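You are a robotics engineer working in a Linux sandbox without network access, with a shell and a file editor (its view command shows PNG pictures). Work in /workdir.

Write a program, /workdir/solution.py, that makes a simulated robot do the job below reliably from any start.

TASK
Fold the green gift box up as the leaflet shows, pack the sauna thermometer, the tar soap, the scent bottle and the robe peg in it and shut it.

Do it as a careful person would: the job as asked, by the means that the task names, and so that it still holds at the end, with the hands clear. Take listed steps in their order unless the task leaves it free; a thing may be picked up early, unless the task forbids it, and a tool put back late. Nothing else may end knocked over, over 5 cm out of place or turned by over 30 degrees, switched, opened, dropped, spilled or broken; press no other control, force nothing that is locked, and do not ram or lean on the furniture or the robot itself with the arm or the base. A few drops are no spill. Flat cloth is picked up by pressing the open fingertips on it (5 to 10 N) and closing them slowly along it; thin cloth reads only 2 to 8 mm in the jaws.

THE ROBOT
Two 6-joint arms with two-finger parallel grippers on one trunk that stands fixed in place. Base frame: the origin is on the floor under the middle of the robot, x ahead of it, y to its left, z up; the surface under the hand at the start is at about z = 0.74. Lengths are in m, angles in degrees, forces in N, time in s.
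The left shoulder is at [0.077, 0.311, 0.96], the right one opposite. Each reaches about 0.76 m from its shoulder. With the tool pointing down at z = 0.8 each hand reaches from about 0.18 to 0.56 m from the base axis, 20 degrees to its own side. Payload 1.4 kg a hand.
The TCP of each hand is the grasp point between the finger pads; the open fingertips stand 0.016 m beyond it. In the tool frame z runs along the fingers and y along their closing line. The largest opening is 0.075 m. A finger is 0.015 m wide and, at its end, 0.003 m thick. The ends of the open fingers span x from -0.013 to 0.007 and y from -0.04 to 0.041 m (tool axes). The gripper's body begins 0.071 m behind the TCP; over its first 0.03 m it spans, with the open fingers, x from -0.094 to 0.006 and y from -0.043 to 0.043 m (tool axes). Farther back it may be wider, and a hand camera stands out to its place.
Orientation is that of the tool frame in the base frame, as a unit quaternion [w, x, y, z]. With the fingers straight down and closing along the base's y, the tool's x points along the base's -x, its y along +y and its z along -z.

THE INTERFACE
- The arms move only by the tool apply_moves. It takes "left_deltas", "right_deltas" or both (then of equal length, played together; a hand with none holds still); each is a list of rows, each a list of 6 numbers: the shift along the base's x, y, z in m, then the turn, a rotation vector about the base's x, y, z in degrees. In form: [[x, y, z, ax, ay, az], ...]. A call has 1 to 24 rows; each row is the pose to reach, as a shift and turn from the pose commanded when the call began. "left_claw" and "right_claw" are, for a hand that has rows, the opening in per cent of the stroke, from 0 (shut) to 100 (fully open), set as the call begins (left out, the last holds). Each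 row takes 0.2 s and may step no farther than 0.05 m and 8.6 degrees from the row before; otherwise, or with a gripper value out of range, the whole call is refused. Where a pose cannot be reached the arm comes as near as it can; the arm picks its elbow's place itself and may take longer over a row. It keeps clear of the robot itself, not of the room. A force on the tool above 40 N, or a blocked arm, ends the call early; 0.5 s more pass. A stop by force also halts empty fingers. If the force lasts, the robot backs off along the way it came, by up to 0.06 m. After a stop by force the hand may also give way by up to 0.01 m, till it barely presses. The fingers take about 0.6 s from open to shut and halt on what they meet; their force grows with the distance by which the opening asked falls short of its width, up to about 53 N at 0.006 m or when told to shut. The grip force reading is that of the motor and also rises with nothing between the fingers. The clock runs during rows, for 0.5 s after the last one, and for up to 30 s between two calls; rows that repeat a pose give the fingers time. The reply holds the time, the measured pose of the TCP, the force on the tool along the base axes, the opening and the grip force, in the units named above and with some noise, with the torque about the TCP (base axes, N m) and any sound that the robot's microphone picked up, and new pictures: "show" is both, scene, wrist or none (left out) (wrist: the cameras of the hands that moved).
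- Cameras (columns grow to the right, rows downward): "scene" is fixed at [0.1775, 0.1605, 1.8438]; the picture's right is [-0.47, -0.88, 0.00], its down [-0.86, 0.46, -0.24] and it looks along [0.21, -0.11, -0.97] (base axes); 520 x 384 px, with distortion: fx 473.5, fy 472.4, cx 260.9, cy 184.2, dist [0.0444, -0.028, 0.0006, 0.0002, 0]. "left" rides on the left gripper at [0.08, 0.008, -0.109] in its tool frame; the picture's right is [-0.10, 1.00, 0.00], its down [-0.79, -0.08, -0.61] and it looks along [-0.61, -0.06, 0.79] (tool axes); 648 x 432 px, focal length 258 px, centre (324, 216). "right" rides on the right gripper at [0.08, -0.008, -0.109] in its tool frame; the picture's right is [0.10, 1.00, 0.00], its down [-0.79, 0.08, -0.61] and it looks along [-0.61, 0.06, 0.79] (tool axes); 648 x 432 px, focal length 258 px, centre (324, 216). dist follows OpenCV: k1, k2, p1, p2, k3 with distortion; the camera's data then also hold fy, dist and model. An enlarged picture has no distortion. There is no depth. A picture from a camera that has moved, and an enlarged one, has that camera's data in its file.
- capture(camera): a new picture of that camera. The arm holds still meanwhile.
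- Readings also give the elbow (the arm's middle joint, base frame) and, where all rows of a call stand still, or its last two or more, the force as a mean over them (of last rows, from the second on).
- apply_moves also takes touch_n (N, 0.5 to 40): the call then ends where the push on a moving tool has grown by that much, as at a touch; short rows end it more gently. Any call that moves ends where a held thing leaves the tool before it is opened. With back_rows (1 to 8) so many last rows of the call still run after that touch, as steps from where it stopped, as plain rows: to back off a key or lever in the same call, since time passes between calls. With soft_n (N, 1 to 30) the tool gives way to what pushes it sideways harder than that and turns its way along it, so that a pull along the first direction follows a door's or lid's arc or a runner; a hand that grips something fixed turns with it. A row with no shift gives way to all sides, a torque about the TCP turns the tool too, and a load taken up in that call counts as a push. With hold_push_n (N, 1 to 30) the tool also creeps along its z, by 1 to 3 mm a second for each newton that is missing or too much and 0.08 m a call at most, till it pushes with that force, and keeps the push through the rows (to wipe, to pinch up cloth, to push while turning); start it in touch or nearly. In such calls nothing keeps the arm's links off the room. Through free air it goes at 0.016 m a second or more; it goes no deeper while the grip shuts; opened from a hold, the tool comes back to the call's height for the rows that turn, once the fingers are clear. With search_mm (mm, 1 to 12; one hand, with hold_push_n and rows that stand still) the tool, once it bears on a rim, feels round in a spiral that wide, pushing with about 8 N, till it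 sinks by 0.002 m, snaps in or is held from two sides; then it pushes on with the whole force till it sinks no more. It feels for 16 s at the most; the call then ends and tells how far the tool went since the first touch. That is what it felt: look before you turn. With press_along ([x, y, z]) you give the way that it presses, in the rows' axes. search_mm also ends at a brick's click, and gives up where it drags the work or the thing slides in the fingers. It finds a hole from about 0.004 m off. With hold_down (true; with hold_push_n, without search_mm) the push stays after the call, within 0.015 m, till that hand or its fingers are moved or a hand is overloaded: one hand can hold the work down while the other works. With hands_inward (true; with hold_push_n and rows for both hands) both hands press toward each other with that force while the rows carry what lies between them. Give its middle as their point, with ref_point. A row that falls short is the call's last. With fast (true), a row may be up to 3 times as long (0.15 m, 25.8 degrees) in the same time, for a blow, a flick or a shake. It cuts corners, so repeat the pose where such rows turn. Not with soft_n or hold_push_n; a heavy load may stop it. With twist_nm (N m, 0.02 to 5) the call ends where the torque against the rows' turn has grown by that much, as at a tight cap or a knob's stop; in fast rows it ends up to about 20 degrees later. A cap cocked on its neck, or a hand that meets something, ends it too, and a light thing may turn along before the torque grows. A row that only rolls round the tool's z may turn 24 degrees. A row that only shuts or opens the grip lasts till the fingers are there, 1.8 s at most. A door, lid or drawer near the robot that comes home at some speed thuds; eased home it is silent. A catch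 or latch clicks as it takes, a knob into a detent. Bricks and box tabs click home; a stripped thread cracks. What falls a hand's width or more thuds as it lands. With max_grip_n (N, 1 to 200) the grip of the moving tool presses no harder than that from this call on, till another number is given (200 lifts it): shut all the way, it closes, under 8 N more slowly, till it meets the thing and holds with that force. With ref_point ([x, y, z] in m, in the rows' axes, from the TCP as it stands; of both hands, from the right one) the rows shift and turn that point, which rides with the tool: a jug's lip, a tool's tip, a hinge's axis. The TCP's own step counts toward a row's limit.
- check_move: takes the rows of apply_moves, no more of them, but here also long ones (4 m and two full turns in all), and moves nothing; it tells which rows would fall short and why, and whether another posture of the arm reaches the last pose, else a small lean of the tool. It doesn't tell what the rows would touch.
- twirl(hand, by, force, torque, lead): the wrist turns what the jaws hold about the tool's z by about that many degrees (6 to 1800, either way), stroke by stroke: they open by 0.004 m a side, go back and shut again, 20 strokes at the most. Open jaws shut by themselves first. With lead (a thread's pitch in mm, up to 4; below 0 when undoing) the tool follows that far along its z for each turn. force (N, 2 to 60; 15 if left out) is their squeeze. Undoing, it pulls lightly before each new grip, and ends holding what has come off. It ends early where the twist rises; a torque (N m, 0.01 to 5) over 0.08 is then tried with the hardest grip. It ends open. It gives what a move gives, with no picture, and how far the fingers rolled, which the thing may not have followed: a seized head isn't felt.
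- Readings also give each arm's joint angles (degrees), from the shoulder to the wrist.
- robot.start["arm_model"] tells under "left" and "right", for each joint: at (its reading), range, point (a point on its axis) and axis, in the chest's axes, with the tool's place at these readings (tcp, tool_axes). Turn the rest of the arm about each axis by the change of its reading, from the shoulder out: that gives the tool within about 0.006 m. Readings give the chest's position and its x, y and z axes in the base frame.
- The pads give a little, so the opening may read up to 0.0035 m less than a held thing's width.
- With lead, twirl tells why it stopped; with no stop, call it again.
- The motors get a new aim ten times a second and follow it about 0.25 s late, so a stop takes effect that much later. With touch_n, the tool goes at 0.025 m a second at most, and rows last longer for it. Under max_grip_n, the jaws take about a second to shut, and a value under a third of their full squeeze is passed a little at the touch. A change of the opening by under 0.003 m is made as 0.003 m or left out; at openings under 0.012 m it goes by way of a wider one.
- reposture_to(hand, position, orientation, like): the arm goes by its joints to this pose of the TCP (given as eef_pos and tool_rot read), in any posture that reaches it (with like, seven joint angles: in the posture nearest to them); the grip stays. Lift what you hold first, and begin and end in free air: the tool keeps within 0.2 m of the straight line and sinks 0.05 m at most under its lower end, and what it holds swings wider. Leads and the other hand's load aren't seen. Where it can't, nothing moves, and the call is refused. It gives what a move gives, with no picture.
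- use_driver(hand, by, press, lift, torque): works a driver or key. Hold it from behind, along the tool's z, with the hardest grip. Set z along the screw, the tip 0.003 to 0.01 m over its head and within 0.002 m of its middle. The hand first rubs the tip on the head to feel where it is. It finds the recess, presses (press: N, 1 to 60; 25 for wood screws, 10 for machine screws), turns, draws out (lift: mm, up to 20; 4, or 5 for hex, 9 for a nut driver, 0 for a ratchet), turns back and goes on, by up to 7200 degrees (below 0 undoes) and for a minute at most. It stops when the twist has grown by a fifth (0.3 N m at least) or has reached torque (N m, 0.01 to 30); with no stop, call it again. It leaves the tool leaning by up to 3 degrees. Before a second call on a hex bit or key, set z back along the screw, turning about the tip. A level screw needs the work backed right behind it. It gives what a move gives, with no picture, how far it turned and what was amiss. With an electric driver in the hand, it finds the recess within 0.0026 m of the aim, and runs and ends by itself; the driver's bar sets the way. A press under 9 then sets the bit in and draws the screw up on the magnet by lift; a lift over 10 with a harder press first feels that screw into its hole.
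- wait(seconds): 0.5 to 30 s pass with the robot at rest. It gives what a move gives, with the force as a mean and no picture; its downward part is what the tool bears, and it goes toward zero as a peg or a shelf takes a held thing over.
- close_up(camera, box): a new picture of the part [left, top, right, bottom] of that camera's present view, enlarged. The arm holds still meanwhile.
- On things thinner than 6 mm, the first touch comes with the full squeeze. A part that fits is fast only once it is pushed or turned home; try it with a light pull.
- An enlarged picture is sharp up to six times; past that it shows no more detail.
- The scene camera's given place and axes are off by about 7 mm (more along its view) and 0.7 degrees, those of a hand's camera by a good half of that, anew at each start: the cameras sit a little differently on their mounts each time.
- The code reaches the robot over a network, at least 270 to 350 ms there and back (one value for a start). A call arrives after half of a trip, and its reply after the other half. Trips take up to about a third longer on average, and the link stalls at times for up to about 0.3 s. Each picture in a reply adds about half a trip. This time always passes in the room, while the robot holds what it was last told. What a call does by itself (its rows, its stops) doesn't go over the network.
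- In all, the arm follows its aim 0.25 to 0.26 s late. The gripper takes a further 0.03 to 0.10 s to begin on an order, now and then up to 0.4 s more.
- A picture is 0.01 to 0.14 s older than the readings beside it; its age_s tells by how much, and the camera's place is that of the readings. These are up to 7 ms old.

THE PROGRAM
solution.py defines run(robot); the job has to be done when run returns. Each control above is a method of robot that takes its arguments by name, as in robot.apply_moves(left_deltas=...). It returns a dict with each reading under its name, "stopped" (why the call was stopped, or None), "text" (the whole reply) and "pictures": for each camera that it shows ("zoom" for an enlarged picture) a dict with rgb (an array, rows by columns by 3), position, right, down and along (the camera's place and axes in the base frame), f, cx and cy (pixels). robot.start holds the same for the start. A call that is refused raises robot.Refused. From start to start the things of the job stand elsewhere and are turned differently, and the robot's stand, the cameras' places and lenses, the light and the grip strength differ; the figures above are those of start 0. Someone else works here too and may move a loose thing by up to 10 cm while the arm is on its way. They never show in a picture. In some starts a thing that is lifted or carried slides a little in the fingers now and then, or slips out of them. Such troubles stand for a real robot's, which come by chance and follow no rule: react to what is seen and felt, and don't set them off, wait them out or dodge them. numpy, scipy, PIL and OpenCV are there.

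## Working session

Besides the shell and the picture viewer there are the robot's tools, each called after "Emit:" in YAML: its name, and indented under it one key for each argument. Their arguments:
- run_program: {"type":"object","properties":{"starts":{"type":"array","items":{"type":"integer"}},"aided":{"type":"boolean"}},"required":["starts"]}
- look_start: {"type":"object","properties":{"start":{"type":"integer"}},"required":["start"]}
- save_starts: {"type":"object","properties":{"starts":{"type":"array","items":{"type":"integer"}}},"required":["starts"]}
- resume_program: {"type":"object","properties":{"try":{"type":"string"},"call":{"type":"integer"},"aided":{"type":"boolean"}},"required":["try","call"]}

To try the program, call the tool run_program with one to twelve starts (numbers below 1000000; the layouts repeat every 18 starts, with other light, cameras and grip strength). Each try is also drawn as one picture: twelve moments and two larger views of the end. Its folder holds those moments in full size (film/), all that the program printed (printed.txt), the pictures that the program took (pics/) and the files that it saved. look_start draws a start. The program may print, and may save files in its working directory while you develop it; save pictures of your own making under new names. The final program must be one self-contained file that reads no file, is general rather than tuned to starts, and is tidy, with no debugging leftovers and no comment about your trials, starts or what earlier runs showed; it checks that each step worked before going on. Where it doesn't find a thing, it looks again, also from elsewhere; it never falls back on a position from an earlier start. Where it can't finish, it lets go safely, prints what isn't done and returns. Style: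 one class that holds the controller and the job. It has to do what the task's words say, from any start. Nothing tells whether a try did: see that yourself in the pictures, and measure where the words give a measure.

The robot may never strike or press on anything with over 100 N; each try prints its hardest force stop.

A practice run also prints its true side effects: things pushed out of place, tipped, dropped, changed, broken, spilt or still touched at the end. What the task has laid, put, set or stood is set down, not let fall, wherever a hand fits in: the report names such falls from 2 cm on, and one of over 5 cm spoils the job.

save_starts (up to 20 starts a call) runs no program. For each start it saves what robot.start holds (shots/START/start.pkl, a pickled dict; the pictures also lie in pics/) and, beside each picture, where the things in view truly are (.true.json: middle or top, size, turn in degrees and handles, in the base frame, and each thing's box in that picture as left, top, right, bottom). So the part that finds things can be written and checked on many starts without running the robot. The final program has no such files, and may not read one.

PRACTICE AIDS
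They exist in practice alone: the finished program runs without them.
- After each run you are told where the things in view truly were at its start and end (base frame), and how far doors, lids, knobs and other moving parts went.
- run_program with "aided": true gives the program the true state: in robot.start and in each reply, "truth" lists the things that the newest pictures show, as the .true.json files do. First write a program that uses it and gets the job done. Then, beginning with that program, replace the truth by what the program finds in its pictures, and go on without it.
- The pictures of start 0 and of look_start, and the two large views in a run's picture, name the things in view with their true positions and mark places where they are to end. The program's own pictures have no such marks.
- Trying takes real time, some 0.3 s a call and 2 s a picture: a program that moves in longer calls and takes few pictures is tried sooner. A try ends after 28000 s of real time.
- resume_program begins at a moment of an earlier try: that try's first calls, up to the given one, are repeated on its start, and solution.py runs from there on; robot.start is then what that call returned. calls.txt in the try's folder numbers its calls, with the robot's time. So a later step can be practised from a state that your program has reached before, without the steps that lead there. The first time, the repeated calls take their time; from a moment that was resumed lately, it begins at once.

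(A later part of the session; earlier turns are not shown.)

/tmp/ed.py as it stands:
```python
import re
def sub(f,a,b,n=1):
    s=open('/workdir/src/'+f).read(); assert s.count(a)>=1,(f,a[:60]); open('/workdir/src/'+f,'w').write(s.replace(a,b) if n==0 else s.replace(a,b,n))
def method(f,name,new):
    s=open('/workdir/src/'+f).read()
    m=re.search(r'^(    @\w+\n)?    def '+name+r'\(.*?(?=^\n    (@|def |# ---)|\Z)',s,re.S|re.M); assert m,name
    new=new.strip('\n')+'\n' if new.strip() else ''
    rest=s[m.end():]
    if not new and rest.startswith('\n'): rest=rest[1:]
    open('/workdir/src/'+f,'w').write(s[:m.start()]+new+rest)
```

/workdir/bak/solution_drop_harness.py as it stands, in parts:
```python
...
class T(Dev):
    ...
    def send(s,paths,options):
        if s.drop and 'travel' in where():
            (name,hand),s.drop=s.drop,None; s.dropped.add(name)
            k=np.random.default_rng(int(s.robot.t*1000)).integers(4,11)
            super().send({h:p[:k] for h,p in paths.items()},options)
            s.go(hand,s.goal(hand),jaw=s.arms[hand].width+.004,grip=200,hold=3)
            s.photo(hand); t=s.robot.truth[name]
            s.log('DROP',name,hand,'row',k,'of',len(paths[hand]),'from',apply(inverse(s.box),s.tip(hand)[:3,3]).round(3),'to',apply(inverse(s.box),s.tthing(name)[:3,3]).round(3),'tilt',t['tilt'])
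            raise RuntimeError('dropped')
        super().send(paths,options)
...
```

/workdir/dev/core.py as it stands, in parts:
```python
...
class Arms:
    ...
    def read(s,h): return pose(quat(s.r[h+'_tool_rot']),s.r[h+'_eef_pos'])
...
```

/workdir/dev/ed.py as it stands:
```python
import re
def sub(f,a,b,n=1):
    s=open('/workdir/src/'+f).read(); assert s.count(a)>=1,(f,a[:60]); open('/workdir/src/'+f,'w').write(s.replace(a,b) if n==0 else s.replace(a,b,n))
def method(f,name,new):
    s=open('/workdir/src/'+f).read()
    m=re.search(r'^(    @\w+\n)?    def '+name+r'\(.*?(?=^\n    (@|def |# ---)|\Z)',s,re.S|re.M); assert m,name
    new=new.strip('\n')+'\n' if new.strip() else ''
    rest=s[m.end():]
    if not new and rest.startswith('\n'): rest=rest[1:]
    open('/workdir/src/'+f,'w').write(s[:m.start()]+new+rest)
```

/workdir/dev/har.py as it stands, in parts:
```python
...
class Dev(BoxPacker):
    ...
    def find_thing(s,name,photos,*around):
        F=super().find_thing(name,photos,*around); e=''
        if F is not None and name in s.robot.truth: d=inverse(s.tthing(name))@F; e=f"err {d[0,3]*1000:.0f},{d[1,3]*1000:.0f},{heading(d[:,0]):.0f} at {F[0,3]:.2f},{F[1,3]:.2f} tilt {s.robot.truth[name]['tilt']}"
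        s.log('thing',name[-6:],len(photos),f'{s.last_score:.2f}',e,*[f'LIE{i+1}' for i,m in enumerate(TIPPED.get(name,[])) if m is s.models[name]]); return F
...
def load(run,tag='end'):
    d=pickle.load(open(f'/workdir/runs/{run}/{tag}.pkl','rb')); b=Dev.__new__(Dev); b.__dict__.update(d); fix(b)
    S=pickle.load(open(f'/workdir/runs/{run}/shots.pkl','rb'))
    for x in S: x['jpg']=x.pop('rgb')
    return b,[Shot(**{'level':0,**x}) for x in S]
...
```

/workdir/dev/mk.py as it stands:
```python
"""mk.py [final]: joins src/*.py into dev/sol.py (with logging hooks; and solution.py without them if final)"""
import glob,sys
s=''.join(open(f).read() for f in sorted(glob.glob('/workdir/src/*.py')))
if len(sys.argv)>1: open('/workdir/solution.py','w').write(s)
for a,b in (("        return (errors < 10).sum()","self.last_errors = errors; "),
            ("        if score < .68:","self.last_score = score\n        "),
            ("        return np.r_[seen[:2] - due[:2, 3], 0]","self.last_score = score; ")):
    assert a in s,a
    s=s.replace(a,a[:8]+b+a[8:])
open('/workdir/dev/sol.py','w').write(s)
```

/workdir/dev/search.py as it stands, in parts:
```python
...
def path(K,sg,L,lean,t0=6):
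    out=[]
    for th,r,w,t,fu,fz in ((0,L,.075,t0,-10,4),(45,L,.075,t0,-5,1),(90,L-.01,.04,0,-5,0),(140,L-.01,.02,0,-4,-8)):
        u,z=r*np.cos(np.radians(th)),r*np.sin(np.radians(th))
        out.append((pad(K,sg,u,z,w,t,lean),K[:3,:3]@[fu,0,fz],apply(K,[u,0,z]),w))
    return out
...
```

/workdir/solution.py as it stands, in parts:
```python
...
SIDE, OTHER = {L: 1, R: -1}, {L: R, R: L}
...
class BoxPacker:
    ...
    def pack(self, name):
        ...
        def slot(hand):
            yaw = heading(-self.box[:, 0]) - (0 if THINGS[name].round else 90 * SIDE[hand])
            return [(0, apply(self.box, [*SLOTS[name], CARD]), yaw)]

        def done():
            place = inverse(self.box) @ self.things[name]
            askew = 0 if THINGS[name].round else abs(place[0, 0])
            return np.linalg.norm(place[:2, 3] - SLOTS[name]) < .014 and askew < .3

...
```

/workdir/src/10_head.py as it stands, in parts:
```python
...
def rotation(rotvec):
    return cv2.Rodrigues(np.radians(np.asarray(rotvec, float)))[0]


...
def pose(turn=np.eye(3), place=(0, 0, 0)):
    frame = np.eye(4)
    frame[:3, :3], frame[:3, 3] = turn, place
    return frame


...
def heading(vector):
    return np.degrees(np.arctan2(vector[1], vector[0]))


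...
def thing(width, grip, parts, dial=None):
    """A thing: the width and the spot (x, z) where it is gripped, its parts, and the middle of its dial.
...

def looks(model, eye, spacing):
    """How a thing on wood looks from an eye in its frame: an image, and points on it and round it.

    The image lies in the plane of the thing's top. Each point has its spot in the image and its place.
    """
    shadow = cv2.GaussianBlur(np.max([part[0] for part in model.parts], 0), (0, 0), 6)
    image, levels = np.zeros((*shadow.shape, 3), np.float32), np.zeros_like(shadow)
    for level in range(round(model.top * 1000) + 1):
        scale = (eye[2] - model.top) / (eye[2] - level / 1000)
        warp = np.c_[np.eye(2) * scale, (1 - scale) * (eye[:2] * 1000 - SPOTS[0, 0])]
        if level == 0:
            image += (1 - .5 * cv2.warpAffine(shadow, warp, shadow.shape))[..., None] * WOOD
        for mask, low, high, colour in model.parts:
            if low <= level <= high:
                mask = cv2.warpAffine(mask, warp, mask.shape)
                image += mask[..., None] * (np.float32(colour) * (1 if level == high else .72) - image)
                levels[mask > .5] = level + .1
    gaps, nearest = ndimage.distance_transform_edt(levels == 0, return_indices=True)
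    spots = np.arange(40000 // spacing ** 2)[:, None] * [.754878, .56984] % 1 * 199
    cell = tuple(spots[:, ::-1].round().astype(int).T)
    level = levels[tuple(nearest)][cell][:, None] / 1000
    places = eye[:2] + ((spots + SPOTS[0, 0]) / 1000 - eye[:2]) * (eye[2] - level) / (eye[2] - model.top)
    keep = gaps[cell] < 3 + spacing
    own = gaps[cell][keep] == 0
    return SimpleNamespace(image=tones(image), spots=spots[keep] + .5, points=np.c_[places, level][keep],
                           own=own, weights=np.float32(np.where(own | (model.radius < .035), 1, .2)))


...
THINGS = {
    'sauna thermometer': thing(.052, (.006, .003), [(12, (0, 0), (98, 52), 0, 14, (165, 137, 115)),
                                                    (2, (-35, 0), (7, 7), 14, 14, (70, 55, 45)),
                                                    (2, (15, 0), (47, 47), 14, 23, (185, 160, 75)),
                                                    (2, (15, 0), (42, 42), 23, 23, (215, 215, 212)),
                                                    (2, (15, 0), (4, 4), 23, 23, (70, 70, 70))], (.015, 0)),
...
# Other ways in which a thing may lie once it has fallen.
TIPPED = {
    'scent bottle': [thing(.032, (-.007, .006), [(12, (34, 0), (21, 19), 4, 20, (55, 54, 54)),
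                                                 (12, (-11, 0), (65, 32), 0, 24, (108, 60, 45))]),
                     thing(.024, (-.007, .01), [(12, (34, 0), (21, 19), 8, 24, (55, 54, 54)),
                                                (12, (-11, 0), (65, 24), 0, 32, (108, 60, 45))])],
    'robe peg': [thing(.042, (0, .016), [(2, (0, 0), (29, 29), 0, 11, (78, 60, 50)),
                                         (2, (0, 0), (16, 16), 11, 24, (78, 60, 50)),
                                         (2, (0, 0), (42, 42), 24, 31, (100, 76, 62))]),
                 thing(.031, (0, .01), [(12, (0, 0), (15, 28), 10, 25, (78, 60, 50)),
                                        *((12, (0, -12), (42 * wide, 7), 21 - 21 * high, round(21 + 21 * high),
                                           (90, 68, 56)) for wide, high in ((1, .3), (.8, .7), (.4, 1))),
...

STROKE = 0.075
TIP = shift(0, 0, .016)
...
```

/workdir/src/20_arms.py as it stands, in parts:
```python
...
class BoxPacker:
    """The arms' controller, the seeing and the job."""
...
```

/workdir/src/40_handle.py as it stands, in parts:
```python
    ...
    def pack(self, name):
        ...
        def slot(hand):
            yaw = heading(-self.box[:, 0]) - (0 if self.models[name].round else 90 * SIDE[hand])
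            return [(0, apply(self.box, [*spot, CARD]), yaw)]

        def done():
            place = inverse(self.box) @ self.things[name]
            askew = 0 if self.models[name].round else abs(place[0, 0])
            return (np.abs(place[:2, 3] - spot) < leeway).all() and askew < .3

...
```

View /tmp/m.png

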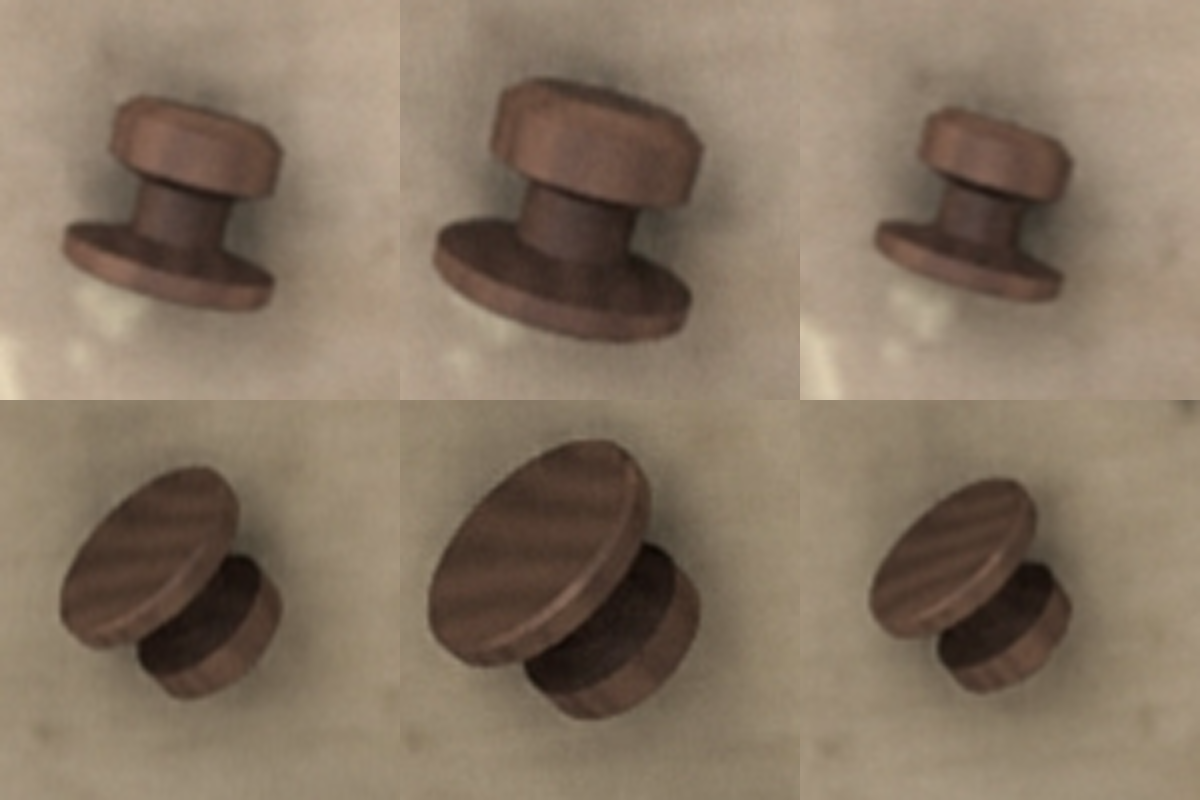

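```bash
cd /workdir; python3 - <<'E'
import sys,re; sys.path.insert(0,'dev')
from ed import *
s=open('src/10_head.py').read()
a=s.index("TIPPED = {"); b=s.index("STROKE = 0.075")
s=s[:a]+'''TIPPED = {
    'scent bottle': [thing(.028, (-.007, .007), [(12, (34, 0), (21, 19), 5, 22, (55, 54, 54)),
                                                 (12, (-11, 0), (65, 28), 0, 28, (108, 60, 45))])],
    'robe peg': [thing(.042, (0, .016), [(2, (0, 0), (29, 29), 0, 11, (78, 60, 50)),
                                         (2, (0, 0), (16, 16), 11, 25, (78, 60, 50)),
                                         (2, (0, 0), (42, 42), 25, 31, (100, 76, 62))]),
                 thing(.031, (0, .01), [*wheel(-3, 19, 16, 15, (70, 54, 46)), *wheel(-13, 21, 42, 6, (100, 76, 62)),
                                        *wheel(9, 16, 30, 12, (100, 76, 62))])]}

'''+s[b:]
s=s.replace('''def looks(model''','''def wheel(along, hub, diameter, thickness, colour):
    """The parts of a disc that stands on its rim and leans a little; hub is the level of its middle."""
    return [(12, (0, along + .2 * rise), (np.sqrt(diameter ** 2 - 4 * rise ** 2), thickness),
             hub + rise - diameter / 14, round(hub + rise + diameter / 14), colour)
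            for rise in np.arange(-3, 4) * diameter / 7]


def looks(model''')
open('src/10_head.py','w').write(s)
E
python3 dev/mk.py; export OMP_NUM_THREADS=1; timeout 200 python3 dev/lies.py peg | grep -v "tilt 15\|tilt 16"; cat > /tmp/a.py <<'E'
import sys,glob,time; sys.path.insert(0,'/workdir/dev')
from har import *
for run,name,n0 in (('324','scent bottle',537),('328','scent bottle',562),('332','scent bottle',555),('333','scent bottle',521),('324','robe peg',611),('331','robe peg',578)):
    b,S=load('130_start'+run); b.fumbled={name}
    ph=[s for s in S if s.n>n0 and 'survey' in s.where][:10]
    t=ph[-1].truth[name]; P=b.W@b.flip@pose(rotation(Z*t['yaw']),t['centre'])@b.flip
    b.things={o:b.W@b.flip@pose(np.eye(3),ph[-1].truth[o]['centre'])@b.flip for o in THINGS if o!=name}
    t0=time.time(); F=BoxPacker.find_thing(b,name,ph)
    print(run,name,t['tilt'],f'{b.last_score:.2f}',None if F is None else ((F-P)[:2,3]*1000).round(),None if F is None else round(heading(F[:,0])-heading(P[:,0])),b.models[name].width,f'{time.time()-t0:.0f}s',flush=True)
E
timeout 400 python3 /tmp/a.py
```

```text
324 66 tilt 0 h 90 yaw 103 | 0.84 e2 y0 | 0.79 e6 y0 | 0.78 e2 y248
324 641 tilt 102 h 90 yaw -127 | 0.56 e9 y0 | 0.59 e2 y0 | 0.85 e1 y65
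324 659 tilt 102 h 46 yaw -127 | 0.56 e11 y0 | 0.60 e2 y0 | 0.85 e1 y66
324 686 tilt 102 h 119 yaw -125 | 0.56 e10 y0 | 0.59 e2 y0 | 0.83 e1 y65
325 89 tilt 0 h 88 yaw 96 | 0.86 e3 y0 | 0.81 e8 y0 | 0.79 e3 y100
325 775 tilt 180 h 94 yaw 139 | 0.71 e12 y0 | 0.83 e4 y0 | 0.71 e10 y152
325 777 tilt 180 h 49 yaw 139 | 0.70 e11 y0 | 0.84 e3 y0 | 0.77 e8 y53
325 788 tilt 180 h 122 yaw 139 | 0.72 e14 y0 | 0.83 e7 y0 | 0.72 e11 y53
326 81 tilt 0 h 88 yaw -74 | 0.87 e3 y0 | 0.83 e7 y0 | 0.80 e3 y268
328 628 tilt 0 h 89 yaw -3 | 0.84 e5 y0 | 0.77 e5 y0 | 0.79 e5 y228
331 66 tilt 0 h 91 yaw 136 | 0.79 e2 y0 | 0.76 e7 y0 | 0.82 e2 y271
331 592 tilt 102 h 91 yaw 117 | 0.63 e5 y0 | 0.62 e5 y0 | 0.78 e2 y293
331 610 tilt 102 h 46 yaw 117 | 0.61 e5 y0 | 0.64 e5 y0 | 0.78 e2 y298
331 637 tilt 102 h 121 yaw 118 | 0.62 e6 y0 | 0.62 e6 y0 | 0.79 e3 y295
332 97 tilt 0 h 93 yaw -103 | 0.88 e3 y0 | 0.78 e9 y0 | 0.78 e4 y281
332 638 tilt 180 h 119 yaw 43 | 0.71 e10 y0 | 0.87 e6 y0 | 0.76 e9 y234
332 643 tilt 180 h 89 yaw 43 | 0.77 e11 y0 | 0.87 e4 y0 | 0.71 e7 y286
332 645 tilt 180 h 44 yaw 43 | 0.68 e11 y0 | 0.87 e4 y0 | 0.76 e7 y289
333 587 tilt 0 h 90 yaw -122 | 0.80 e4 y0 | 0.79 e5 y0 | 0.77 e4 y246
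324 scent bottle 180 0.83 [-4. -5.] 0 0.028 23s
328 scent bottle 90 0.74 [-4. -2.] -1 0.028 23s
332 scent bottle 177 0.78 [-3. -7.] -4 0.028 23s
333 scent bottle 180 0.82 [-1. -4.] 1 0.028 23s
324 robe peg 102 0.79 [-3. -2.] 194 0.031 16s
331 robe peg 102 0.82 [ 0. -0.] -179 0.031 15s
```

```bash
cd /workdir; python3 - <<'E'
import sys; sys.path.insert(0,'dev')
from ed import *
sub('40_handle.py',"(0 if self.models[name].round else 90 * SIDE[hand])","(0 if THINGS[name].round else 90 * SIDE[hand])")
sub('40_handle.py',"askew = 0 if self.models[name].round else","askew = 0 if THINGS[name].round else")
s=open('runs/130_start324/solution.py').read().replace("RuntimeError('dropped')","RuntimeError('staged: the held thing left the tool')").replace("integers(4,11)","integers(3,13)")
open('dev/drop_harness.py','w').write(s); open('solution.py','w').write(s)
E
python3 dev/mk.py; awk 'length>120{print FILENAME":"FNR}' src/*.py; cat dev/fuzz.py | head -30; diff -u bak/src_2330/40_handle.py src/40_handle.py | grep '^[+-]' | grep -v "THINGS\[\|self.models\[" | cut -c1-130
```

```text
"""kinematic fuzz: which moves can't be solved, from saved states with the box displaced"""
import sys,glob,collections; sys.path.insert(0,'/workdir/dev')
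from har import *
from multiprocessing import Pool
class K(BoxPacker):
    def send(s,paths,options):
        for h,p in paths.items():
            a=s.arms[h]; js=np.array([a.joints]+[j for j,_ in p])
            s.worst=max(s.worst,np.abs(np.diff(js,axis=0)).max())
            for j,w in p[::3]+p[-1:]:
                s.gap=min(s.gap,(s.off_leaflet(s.body(h,j)),'leaflet',where().split('>')[-2:]))
                s.plat=min(s.plat,(s.off_platform(h,s.ahead(h,j,w)),where().split('>')[-2:]))
            a.joints,a.wrench=p[-1]
            c=options.get(a.name+'_claw')
            if c is not None: a.width=max(.009,c/100*STROKE)
    def tip(s,h): return s.goal(h)
    def check_box(s,h): pass
    def wait(s,t): pass
    def anchor(s,h): pass
    def photo(s,h,level=0): pass
    def measure(s,p,n): pass
def job(a):
    f,seed=a; rng=np.random.default_rng(seed); out=[]
    d=pickle.load(open(f,'rb')); b=K.__new__(K); b.__dict__.update(d); fix(b)
    def near(st,k=1): b.box=b.stations[st]@pose(rotation(Z*rng.uniform(-3,3)*k),(*rng.uniform(-.008,.008,2)*k,0))
    def do(tag,act):
        b.worst=0; b.gap=(1,); b.plat=(1,)
        for h in SIDE: b.arms[h].joints=b.solve(h,b.rest(h)); b.arms[h].wrench=np.zeros(6)
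        box=b.box
        try: act(); b.observe()
--- bak/src_2330/40_handle.py	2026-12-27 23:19:00.657932904 +0000
+++ src/40_handle.py	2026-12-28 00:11:21.473821257 +0000
+
+    def off_things(self, name, points):
+        """How far some points are from the things other than the named one."""
+                   for other, place in self.things.items() if other != name)
+        fingertips = [(x, side * (model.width / 2 + .015), 0) for x in (-.01, .005) for side in (1, -1)]
-            if np.linalg.norm(place[:3, 3] - SHOULDER[hand]) < .7 and reachable(place):
+            free = self.packed(name) or self.off_things(name, apply(place @ grip, fingertips)) > .003
+            if free and np.linalg.norm(place[:3, 3] - SHOULDER[hand]) < .7 and reachable(place):
-        if abs(self.arms[hand].width - model.width) > .007:
+        if all(abs(self.arms[hand].width - lie.width) > .007 for lie in self.lies(name)):
-        self.go(hand, lifted(start, lift))
-        self.travel({hand: lifted(end, lift)}, height=end[2, 3] - TABLE + lift, grip=None, step=.025, hold=2)
+        try:
+            self.go(hand, lifted(start, lift))
+            self.travel({hand: lifted(end, lift)}, height=end[2, 3] - TABLE + lift, grip=None, step=.025, hold=2)
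+        except RuntimeError as trouble:
+            held = self.tip(hand) @ inverse(grip)
+            self.things[name] = on_table(*held[:2, 3], heading(held[:, 0]))
+            if 'left the tool' not in str(trouble):
+                self.set_down(hand, self.things[name] @ grip)
+            raise
-        score, seen = self.refine(name, self.photo(hand, due[2, 3] - TABLE), np.r_[due[:2, 3], heading(due[:, 0])])
+        photo = self.photo(hand, due[2, 3] - TABLE)
-        else:
-            self.attempt(partial(self.carry, name, hand, grip, goal, lift))
+        elif not self.attempt(partial(self.carry, name, hand, grip, goal, lift)):
+            self.fumbled.add(name)
+            self.fumbled.add(name)
```

Emit:
run_program:
  starts: [334,335,336,337,338,339,340,341,342,343]
  aided: true

```text
start 334: the program ran to its end; ended at 1584 s after 702 calls; force stops 7, the hardest at 40 N; side effects: none; picture: runs/132_start334/film.png
truly, at the start (base frame, m): green gift box middle [0.371, -0.048, 0.741], turned -178.0 degrees; sauna thermometer middle [0.454, 0.31, 0.752], turned 174.0 degrees; green gift box inside top [0.371, -0.05, 0.743], turned -178.0 degrees; tar soap middle [0.556, 0.216, 0.752], turned -146.0 degrees; scent bottle middle [0.398, -0.431, 0.752], turned -150.0 degrees; robe peg middle [0.629, -0.374, 0.755], turned -124.0 degrees; green gift box wall top middle [0.366, 0.085, 0.741], turned to -0.0 degrees (shut 90.0, open 0.0); green gift box inner wall middle [0.365, 0.112, 0.741], turned to -0.0 degrees (shut 90.0, open 0.0); green gift box front wall middle [0.367, 0.058, 0.741], turned to -0.0 degrees (shut 90.0, open 0.0); green gift box lid middle [0.378, -0.254, 0.741], turned to 0.0 degrees (shut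 90.0, open 0.0); green gift box right lid wing middle [0.263, -0.262, 0.741], turned to 0.0 degrees (shut 90.0, open 0.0); green gift box right front ear middle [0.241, 0.055, 0.741], turned to -0.0 degrees (shut 90.0, open 0.0); green gift box back wall middle [0.375, -0.154, 0.741], turned to -0.0 degrees (shut 90.0, open 0.0); green gift box right back ear middle [0.249, -0.158, 0.741], turned to 0.0 degrees (shut 90.0, open 0.0); green gift box lid flap middle [0.382, -0.35, 0.741], turned to 0.0 degrees (shut 90.0, open 0.0); green gift box right side middle [0.245, -0.053, 0.741], turned to 0.0 degrees (shut 90.0, open 0.0)
truly, at the end (base frame, m): green gift box middle [0.358, 0.004, 0.741], turned -179.0 degrees; sauna thermometer middle [0.406, 0.0, 0.755], turned 90.0 degrees; green gift box inside top [0.358, 0.003, 0.743], turned -179.0 degrees; tar soap middle [0.346, -0.027, 0.755], turned 87.0 degrees; scent bottle middle [0.296, -0.001, 0.755], turned -89.0 degrees; robe peg middle [0.34, 0.038, 0.758], turned -114.0 degrees; green gift box wall top middle [0.357, 0.083, 0.79], turned to 86.6 degrees (shut 90.0, open 0.0); green gift box inner wall middle [0.357, 0.079, 0.766], turned to 92.6 degrees (shut 90.0, open 0.0); green gift box front wall middle [0.357, 0.086, 0.766], turned to 89.4 degrees (shut 90.0, open 0.0); green gift box lid flap middle [0.361, -0.289, 0.758], turned to 56.0 degrees (shut 90.0, open 0.0); green gift box right side middle [0.257, 0.003, 0.766], turned to 91.5 degrees (shut 90.0, open 0.0); green gift box lid middle [0.36, -0.202, 0.741], turned to -0.0 degrees (shut 90.0, open 0.0); green gift box left side middle [0.459, 0.005, 0.766], turned to 90.5 degrees (shut 90.0, open 0.0); green gift box right lid wing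 middle [0.265, -0.206, 0.76], turned to 97.1 degrees (shut 90.0, open 0.0); green gift box left lid wing middle [0.455, -0.204, 0.76], turned to 94.0 degrees (shut 90.0, open 0.0); green gift box right back ear middle [0.285, -0.074, 0.765], turned to 91.1 degrees (shut 90.0, open 0.0)
truly, parts that move: green gift box wall top turns from 90 (shut) to 0 (open) degrees: -0 at the start, -0.3 to 97.6 on the way, 86.6 at the end; green gift box inner wall turns from 90 (shut) to 0 (open) degrees: -0 at the start, -0 to 107.1 on the way, 92.6 at the end; green gift box front wall turns from 90 (shut) to 0 (open) degrees: -0 at the start, -1.6 to 90.6 on the way, 89.4 at the end; green gift box lid turns from 90 (shut) to 0 (open) degrees: 0 at the start, -0.2 to 1.1 on the way, -0 at the end; green gift box right lid wing turns from 90 (shut) to 0 (open) degrees: 0 at the start, 0 to 168.5 on the way, 97.1 at the end; green gift box right front ear turns from 90 (shut) to 0 (open) degrees: -0 at the start, -77.4 to 162.1 on the way, 89.6 at the end; green gift box back wall turns from 90 (shut) to 0 (open) degrees: -0 at the start, -1.4 to 0.4 on the way, 0 at the end; green gift box right back ear turns from 90 (shut) to 0 (open) degrees: 0 at the start, -77.4 to 162 on the way, 91.1 at the end

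start 335: the program ran to its end; ended at 1395 s after 599 calls; force stops 0; side effects: none; picture: runs/132_start335/film.png
truly, at the start (base frame, m): green gift box middle [0.365, -0.073, 0.741], turned 163.0 degrees; sauna thermometer middle [0.505, 0.329, 0.752], turned 37.0 degrees; green gift box inside top [0.364, -0.075, 0.743], turned 163.0 degrees; tar soap middle [0.295, 0.256, 0.752], turned -58.0 degrees; scent bottle middle [0.448, -0.431, 0.752], turned -119.0 degrees; robe peg middle [0.493, -0.339, 0.755], turned 128.0 degrees; green gift box back wall middle [0.334, -0.174, 0.741], turned to -0.0 degrees (shut 90.0, open 0.0); green gift box right front ear middle [0.275, 0.066, 0.741], turned to -0.0 degrees (shut 90.0, open 0.0); green gift box lid middle [0.306, -0.271, 0.741], turned to 0.0 degrees (shut 90.0, open 0.0); green gift box wall top middle [0.403, 0.055, 0.741], turned to -0.0 degrees (shut 90.0, open 0.0); green gift box inner wall middle [0.41, 0.081, 0.741], turned to -0.0 degrees (shut 90.0, open 0.0); green gift box front wall middle [0.395, 0.029, 0.741], turned to -0.0 degrees (shut 90.0, open 0.0); green gift box left back ear middle [0.455, -0.209, 0.741], turned to 0.0 degrees (shut 90.0, open 0.0); green gift box left lid wing middle [0.416, -0.306, 0.741], turned to 0.0 degrees (shut 90.0, open 0.0); green gift box right back ear middle [0.214, -0.138, 0.741], turned to 0.0 degrees (shut 90.0, open 0.0); green gift box right side middle [0.244, -0.037, 0.741], turned to 0.0 degrees (shut 90.0, open 0.0)
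truly, at the end (base frame, m): green gift box middle [0.343, 0.01, 0.741], turned -177.0 degrees; sauna thermometer middle [0.392, 0.003, 0.755], turned -87.0 degrees; green gift box inside top [0.343, 0.008, 0.743], turned -177.0 degrees; tar soap middle [0.334, -0.019, 0.755], turned -90.0 degrees; scent bottle middle [0.282, -0.001, 0.755], turned -88.0 degrees; robe peg middle [0.326, 0.042, 0.758], turned 154.0 degrees; green gift box wall top middle [0.339, 0.089, 0.79], turned to 88.6 degrees (shut 90.0, open 0.0); green gift box inner wall middle [0.339, 0.085, 0.766], turned to 90.6 degrees (shut 90.0, open 0.0); green gift box front wall middle [0.339, 0.092, 0.766], turned to 89.4 degrees (shut 90.0, open 0.0); green gift box left front ear middle [0.411, 0.092, 0.765], turned to 89.6 degrees (shut 90.0, open 0.0); green gift box lid flap middle [0.357, -0.289, 0.751], turned to 30.1 degrees (shut 90.0, open 0.0); green gift box right side middle [0.242, 0.005, 0.766], turned to 91.5 degrees (shut 90.0, open 0.0); green gift box left side middle [0.443, 0.015, 0.766], turned to 90.9 degrees (shut 90.0, open 0.0); green gift box lid middle [0.352, -0.196, 0.742], turned to -0.2 degrees (shut 90.0, open 0.0); green gift box left lid wing middle [0.448, -0.194, 0.76], turned to 95.2 degrees (shut 90.0, open 0.0); green gift box right lid wing middle [0.257, -0.204, 0.76], turned to 94.8 degrees (shut 90.0, open 0.0)
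truly, parts that move: green gift box back wall turns from 90 (shut) to 0 (open) degrees: -0 at the start, -1.5 to 0.4 on the way, 0.1 at the end; green gift box right front ear turns from 90 (shut) to 0 (open) degrees: -0 at the start, -77.5 to 161.4 on the way, 89.6 at the end; green gift box lid turns from 90 (shut) to 0 (open) degrees: 0 at the start, -0.5 to 1.2 on the way, -0.2 at the end; green gift box wall top turns from 90 (shut) to 0 (open) degrees: -0 at the start, -0.3 to 98.1 on the way, 88.6 at the end; green gift box inner wall turns from 90 (shut) to 0 (open) degrees: -0 at the start, -0 to 108.6 on the way, 90.6 at the end; green gift box front wall turns from 90 (shut) to 0 (open) degrees: -0 at the start, -0.9 to 90.7 on the way, 89.4 at the end; green gift box left back ear turns from 90 (shut) to 0 (open) degrees: 0 at the start, -75 to 153.9 on the way, 86.3 at the end; green gift box left lid wing turns from 90 (shut) to 0 (open) degrees: 0 at the start, 0 to 164.6 on the way, 95.2 at the end

start 336: the program ran to its end; ended at 1454 s after 607 calls; force stops 0; side effects: none; picture: runs/132_start336/film.png
truly, at the start (base frame, m): green gift box middle [0.404, 0.191, 0.741], turned -172.0 degrees; sauna thermometer middle [0.599, 0.398, 0.752], turned 109.0 degrees; green gift box inside top [0.404, 0.189, 0.743], turned -172.0 degrees; tar soap middle [0.409, 0.433, 0.752], turned -102.0 degrees; scent bottle middle [0.44, -0.223, 0.752], turned 104.0 degrees; robe peg middle [0.558, -0.327, 0.755], turned 171.0 degrees; green gift box front wall middle [0.39, 0.295, 0.741], turned to -0.0 degrees (shut 90.0, open 0.0); green gift box wall top middle [0.386, 0.323, 0.741], turned to -0.0 degrees (shut 90.0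, open 0.0); green gift box right lid wing middle [0.318, -0.033, 0.741], turned to 0.0 degrees (shut 90.0, open 0.0); green gift box inner wall middle [0.383, 0.349, 0.741], turned to -0.0 degrees (shut 90.0, open 0.0); green gift box right front ear middle [0.265, 0.28, 0.741], turned to -0.0 degrees (shut 90.0, open 0.0); green gift box right back ear middle [0.294, 0.069, 0.741], turned to 0.0 degrees (shut 90.0, open 0.0); green gift box left front ear middle [0.514, 0.314, 0.741], turned to -0.0 degrees (shut 90.0, open 0.0); green gift box right side middle [0.28, 0.174, 0.741], turned to 0.0 degrees (shut 90.0, open 0.0); green gift box lid middle [0.432, -0.014, 0.741], turned to 0.0 degrees (shut 90.0, open 0.0); green gift box lid flap middle [0.445, -0.109, 0.741], turned to 0.0 degrees (shut 90.0, open 0.0)
truly, at the end (base frame, m): green gift box middle [0.369, -0.002, 0.741], turned 178.0 degrees; sauna thermometer middle [0.413, -0.004, 0.755], turned 87.0 degrees; green gift box inside top [0.369, -0.004, 0.743], turned 178.0 degrees; tar soap middle [0.351, -0.03, 0.755], turned 87.0 degrees; scent bottle middle [0.304, -0.007, 0.759], turned -91.0 degrees; robe peg middle [0.352, 0.03, 0.758], turned -172.0 degrees; green gift box wall top middle [0.372, 0.076, 0.79], turned to 86.8 degrees (shut 90.0, open 0.0); green gift box inner wall middle [0.372, 0.072, 0.766], turned to 92.3 degrees (shut 90.0, open 0.0); green gift box front wall middle [0.372, 0.079, 0.766], turned to 89.4 degrees (shut 90.0, open 0.0); green gift box lid flap middle [0.356, -0.297, 0.757], turned to 51.6 degrees (shut 90.0, open 0.0); green gift box right side middle [0.268, 0.002, 0.766], turned to 91.5 degrees (shut 90.0, open 0.0); green gift box left side middle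 [0.47, -0.007, 0.766], turned to 91.0 degrees (shut 90.0, open 0.0); green gift box lid middle [0.36, -0.208, 0.742], turned to -0.0 degrees (shut 90.0, open 0.0); green gift box left lid wing middle [0.454, -0.216, 0.76], turned to 97.4 degrees (shut 90.0, open 0.0); green gift box right lid wing middle [0.266, -0.208, 0.76], turned to 100.0 degrees (shut 90.0, open 0.0); green gift box right back ear middle [0.292, -0.076, 0.765], turned to 91.9 degrees (shut 90.0, open 0.0)
truly, parts that move: green gift box front wall turns from 90 (shut) to 0 (open) degrees: -0 at the start, -0.3 to 90.6 on the way, 89.4 at the end; green gift box wall top turns from 90 (shut) to 0 (open) degrees: -0 at the start, -0.3 to 98 on the way, 86.8 at the end; green gift box right lid wing turns from 90 (shut) to 0 (open) degrees: 0 at the start, 0 to 169.2 on the way, 100 at the end; green gift box inner wall turns from 90 (shut) to 0 (open) degrees: -0 at the start, -0.7 to 110.1 on the way, 92.3 at the end; green gift box right front ear turns from 90 (shut) to 0 (open) degrees: -0 at the start, -74.1 to 164.2 on the way, 89.6 at the end; green gift box right back ear turns from 90 (shut) to 0 (open) degrees: 0 at the start, -74.1 to 162.7 on the way, 91.9 at the end; green gift box left front ear turns from 90 (shut) to 0 (open) degrees: -0 at the start, -74.6 to 159.2 on the way, 89.6 at the end; green gift box right side turns from 90 (shut) to 0 (open) degrees: 0 at the start, 0 to 159.5 on the way, 91.5 at the end

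start 337: the program ran to its end; ended at 1497 s after 645 calls; force stops 1, the hardest at 40 N; side effects: none; picture: runs/132_start337/film.png
truly, at the start (base frame, m): green gift box middle [0.316, -0.011, 0.741], turned 172.0 degrees; sauna thermometer middle [0.388, 0.331, 0.752], turned 103.0 degrees; green gift box inside top [0.316, -0.013, 0.743], turned 172.0 degrees; tar soap middle [0.252, 0.268, 0.752], turned -169.0 degrees; scent bottle middle [0.36, -0.403, 0.752], turned -164.0 degrees; robe peg middle [0.615, -0.389, 0.755], turned 8.0 degrees; green gift box lid middle [0.287, -0.216, 0.741], turned to 0.0 degrees (shut 90.0, open 0.0); green gift box left lid wing middle [0.401, -0.235, 0.741], turned to 0.0 degrees (shut 90.0, open 0.0); green gift box back wall middle [0.301, -0.116, 0.741], turned to -0.0 degrees (shut 90.0, open 0.0); green gift box left back ear middle [0.426, -0.134, 0.741], turned to 0.0 degrees (shut 90.0, open 0.0); green gift box lid flap middle [0.273, -0.311, 0.741], turned to 0.0 degrees (shut 90.0, open 0.0); green gift box right lid wing middle [0.172, -0.202, 0.741], turned to 0.0 degrees (shut 90.0, open 0.0); green gift box right front ear middle [0.208, 0.113, 0.741], turned to -0.0 degrees (shut 90.0, open 0.0); green gift box left side middle [0.441, -0.029, 0.741], turned to 0.0 degrees (shut 90.0, open 0.0); green gift box right back ear middle [0.177, -0.098, 0.741], turned to 0.0 degrees (shut 90.0, open 0.0); green gift box front wall middle [0.332, 0.093, 0.741], turned to -0.0 degrees (shut 90.0, open 0.0)
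truly, at the end (base frame, m): green gift box middle [0.347, -0.001, 0.741], turned 180.0 degrees; sauna thermometer middle [0.397, -0.01, 0.755], turned -91.0 degrees; green gift box inside top [0.347, -0.003, 0.743], turned 180.0 degrees; tar soap middle [0.334, -0.029, 0.755], turned 89.0 degrees; scent bottle middle [0.285, -0.003, 0.755], turned -89.0 degrees; robe peg middle [0.331, 0.035, 0.758], turned 25.0 degrees; green gift box wall top middle [0.347, 0.077, 0.79], turned to 85.7 degrees (shut 90.0, open 0.0); green gift box inner wall middle [0.347, 0.073, 0.766], turned to 93.4 degrees (shut 90.0, open 0.0); green gift box front wall middle [0.347, 0.081, 0.766], turned to 89.4 degrees (shut 90.0, open 0.0); green gift box lid flap middle [0.346, -0.295, 0.758], turned to 55.0 degrees (shut 90.0, open 0.0); green gift box right side middle [0.246, -0.001, 0.766], turned to 91.3 degrees (shut 90.0, open 0.0); green gift box left side middle [0.448, -0.002, 0.766], turned to 91.1 degrees (shut 90.0, open 0.0); green gift box lid middle [0.346, -0.208, 0.741], turned to -0.0 degrees (shut 90.0, open 0.0); green gift box left lid wing middle [0.442, -0.211, 0.76], turned to 95.0 degrees (shut 90.0, open 0.0); green gift box right lid wing middle [0.252, -0.21, 0.76], turned to 99.4 degrees (shut 90.0, open 0.0); green gift box right back ear middle [0.273, -0.078, 0.765], turned to 92.0 degrees (shut 90.0, open 0.0)
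truly, parts that move: green gift box lid turns from 90 (shut) to 0 (open) degrees: 0 at the start, -0.3 to 1.2 on the way, -0 at the end; green gift box left lid wing turns from 90 (shut) to 0 (open) degrees: 0 at the start, 0 to 164 on the way, 95 at the end; green gift box back wall turns from 90 (shut) to 0 (open) degrees: -0 at the start, -1.5 to 0.3 on the way, 0 at the end; green gift box left back ear turns from 90 (shut) to 0 (open) degrees: 0 at the start, -75.2 to 158.9 on the way, 89.5 at the end; green gift box lid flap turns from 90 (shut) to 0 (open) degrees: 0 at the start, 0 to 98.4 on the way, 55 at the end; green gift box right lid wing turns from 90 (shut) to 0 (open) degrees: 0 at the start, 0 to 172 on the way, 99.4 at the end; green gift box right front ear turns from 90 (shut) to 0 (open) degrees: -0 at the start, -77.8 to 162.9 on the way, 89.6 at the end; green gift box left side turns from 90 (shut) to 0 (open) degrees: 0 at the start, 0 to 160 on the way, 91.1 at the end

start 338: the program ran to its end; ended at 1521 s after 651 calls; force stops 2, the hardest at 40 N; side effects: none; picture: runs/132_start338/film.png
truly, at the start (base frame, m): green gift box middle [0.365, -0.029, 0.741], turned -174.0 degrees; sauna thermometer middle [0.694, 0.162, 0.752], turned 120.0 degrees; green gift box inside top [0.365, -0.031, 0.743], turned -174.0 degrees; tar soap middle [0.257, 0.306, 0.752], turned -16.0 degrees; scent bottle middle [0.486, -0.429, 0.752], turned 154.0 degrees; robe peg middle [0.285, -0.439, 0.755], turned 101.0 degrees; green gift box lid middle [0.386, -0.234, 0.742], turned to -0.0 degrees (shut 90.0, open 0.0); green gift box back wall middle [0.376, -0.134, 0.741], turned to 0.0 degrees (shut 90.0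, open 0.0); green gift box right lid wing middle [0.272, -0.25, 0.741], turned to 0.0 degrees (shut 90.0, open 0.0); green gift box right back ear middle [0.251, -0.147, 0.741], turned to 0.0 degrees (shut 90.0, open 0.0); green gift box right front ear middle [0.229, 0.064, 0.742], turned to 0.0 degrees (shut 90.0, open 0.0); green gift box lid flap middle [0.396, -0.33, 0.742], turned to 0.0 degrees (shut 90.0, open 0.0); green gift box front wall middle [0.354, 0.076, 0.742], turned to 0.0 degrees (shut 90.0, open 0.0); green gift box wall top middle [0.351, 0.103, 0.742], turned to 0.0 degrees (shut 90.0, open 0.0); green gift box right side middle [0.24, -0.042, 0.741], turned to 0.0 degrees (shut 90.0, open 0.0); green gift box left lid wing middle [0.501, -0.225, 0.742], turned to 0.0 degrees (shut 90.0, open 0.0)
truly, at the end (base frame, m): green gift box middle [0.347, -0.004, 0.741], turned 179.0 degrees; sauna thermometer middle [0.397, -0.007, 0.755], turned 89.0 degrees; green gift box inside top [0.347, -0.006, 0.743], turned 179.0 degrees; tar soap middle [0.332, -0.033, 0.755], turned -91.0 degrees; scent bottle middle [0.28, -0.005, 0.755], turned -91.0 degrees; robe peg middle [0.332, 0.03, 0.758], turned 139.0 degrees; green gift box wall top middle [0.348, 0.074, 0.79], turned to 86.7 degrees (shut 90.0, open 0.0); green gift box inner wall middle [0.348, 0.071, 0.766], turned to 92.4 degrees (shut 90.0, open 0.0); green gift box front wall middle [0.348, 0.078, 0.766], turned to 89.4 degrees (shut 90.0, open 0.0); green gift box lid flap middle [0.344, -0.299, 0.757], turned to 52.8 degrees (shut 90.0, open 0.0); green gift box right side middle [0.246, -0.003, 0.766], turned to 91.2 degrees (shut 90.0, open 0.0); green gift box left side middle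 [0.448, -0.005, 0.766], turned to 91.5 degrees (shut 90.0, open 0.0); green gift box lid middle [0.345, -0.21, 0.741], turned to -0.0 degrees (shut 90.0, open 0.0); green gift box right lid wing middle [0.25, -0.213, 0.76], turned to 96.0 degrees (shut 90.0, open 0.0); green gift box left lid wing middle [0.44, -0.215, 0.76], turned to 94.2 degrees (shut 90.0, open 0.0); green gift box right back ear middle [0.272, -0.08, 0.765], turned to 93.8 degrees (shut 90.0, open 0.0)
truly, parts that move: green gift box lid turns from 90 (shut) to 0 (open) degrees: -0 at the start, -0.1 to 1.1 on the way, -0 at the end; green gift box back wall turns from 90 (shut) to 0 (open) degrees: 0 at the start, -1.4 to 0.3 on the way, 0 at the end; green gift box right lid wing turns from 90 (shut) to 0 (open) degrees: 0 at the start, 0 to 166.7 on the way, 96 at the end; green gift box right back ear turns from 90 (shut) to 0 (open) degrees: 0 at the start, -77.6 to 166.5 on the way, 93.8 at the end; green gift box right front ear turns from 90 (shut) to 0 (open) degrees: 0 at the start, -77.6 to 160.8 on the way, 89.6 at the end; green gift box lid flap turns from 90 (shut) to 0 (open) degrees: 0 at the start, 0 to 101.2 on the way, 52.8 at the end; green gift box front wall turns from 90 (shut) to 0 (open) degrees: 0 at the start, -1.3 to 90.6 on the way, 89.4 at the end; green gift box wall top turns from 90 (shut) to 0 (open) degrees: 0 at the start, -0.3 to 97.7 on the way, 86.7 at the end

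start 339: the program ran to its end; ended at 1864 s after 761 calls; force stops 0; side effects: wj robe peg was dropped, not set down; robe peg was let fall 6 cm into its place; picture: runs/132_start339/film.png
truly, at the start (base frame, m): green gift box middle [0.414, 0.114, 0.741], turned 165.0 degrees; sauna thermometer middle [0.652, 0.414, 0.752], turned 158.0 degrees; green gift box inside top [0.413, 0.112, 0.743], turned 165.0 degrees; tar soap middle [0.616, 0.229, 0.752], turned 102.0 degrees; scent bottle middle [0.526, -0.253, 0.752], turned 172.0 degrees; robe peg middle [0.484, -0.328, 0.755], turned 115.0 degrees; green gift box lid middle [0.36, -0.085, 0.741], turned to 0.0 degrees (shut 90.0, open 0.0); green gift box lid flap middle [0.335, -0.178, 0.741], turned to 0.0 degrees (shut 90.0, open 0.0); green gift box right lid wing middle [0.248, -0.058, 0.741], turned to 0.0 degrees (shut 90.0, open 0.0); green gift box right side middle [0.293, 0.146, 0.741], turned to 0.0 degrees (shut 90.0, open 0.0); green gift box back wall middle [0.386, 0.012, 0.741], turned to -0.0 degrees (shut 90.0, open 0.0); green gift box right front ear middle [0.321, 0.25, 0.741], turned to -0.0 degrees (shut 90.0, open 0.0); green gift box right back ear middle [0.265, 0.045, 0.741], turned to 0.0 degrees (shut 90.0, open 0.0); green gift box left lid wing middle [0.471, -0.118, 0.741], turned to 0.0 degrees (shut 90.0, open 0.0); green gift box front wall middle [0.441, 0.216, 0.741], turned to -0.0 degrees (shut 90.0, open 0.0); green gift box wall top middle [0.448, 0.242, 0.741], turned to -0.0 degrees (shut 90.0, open 0.0)
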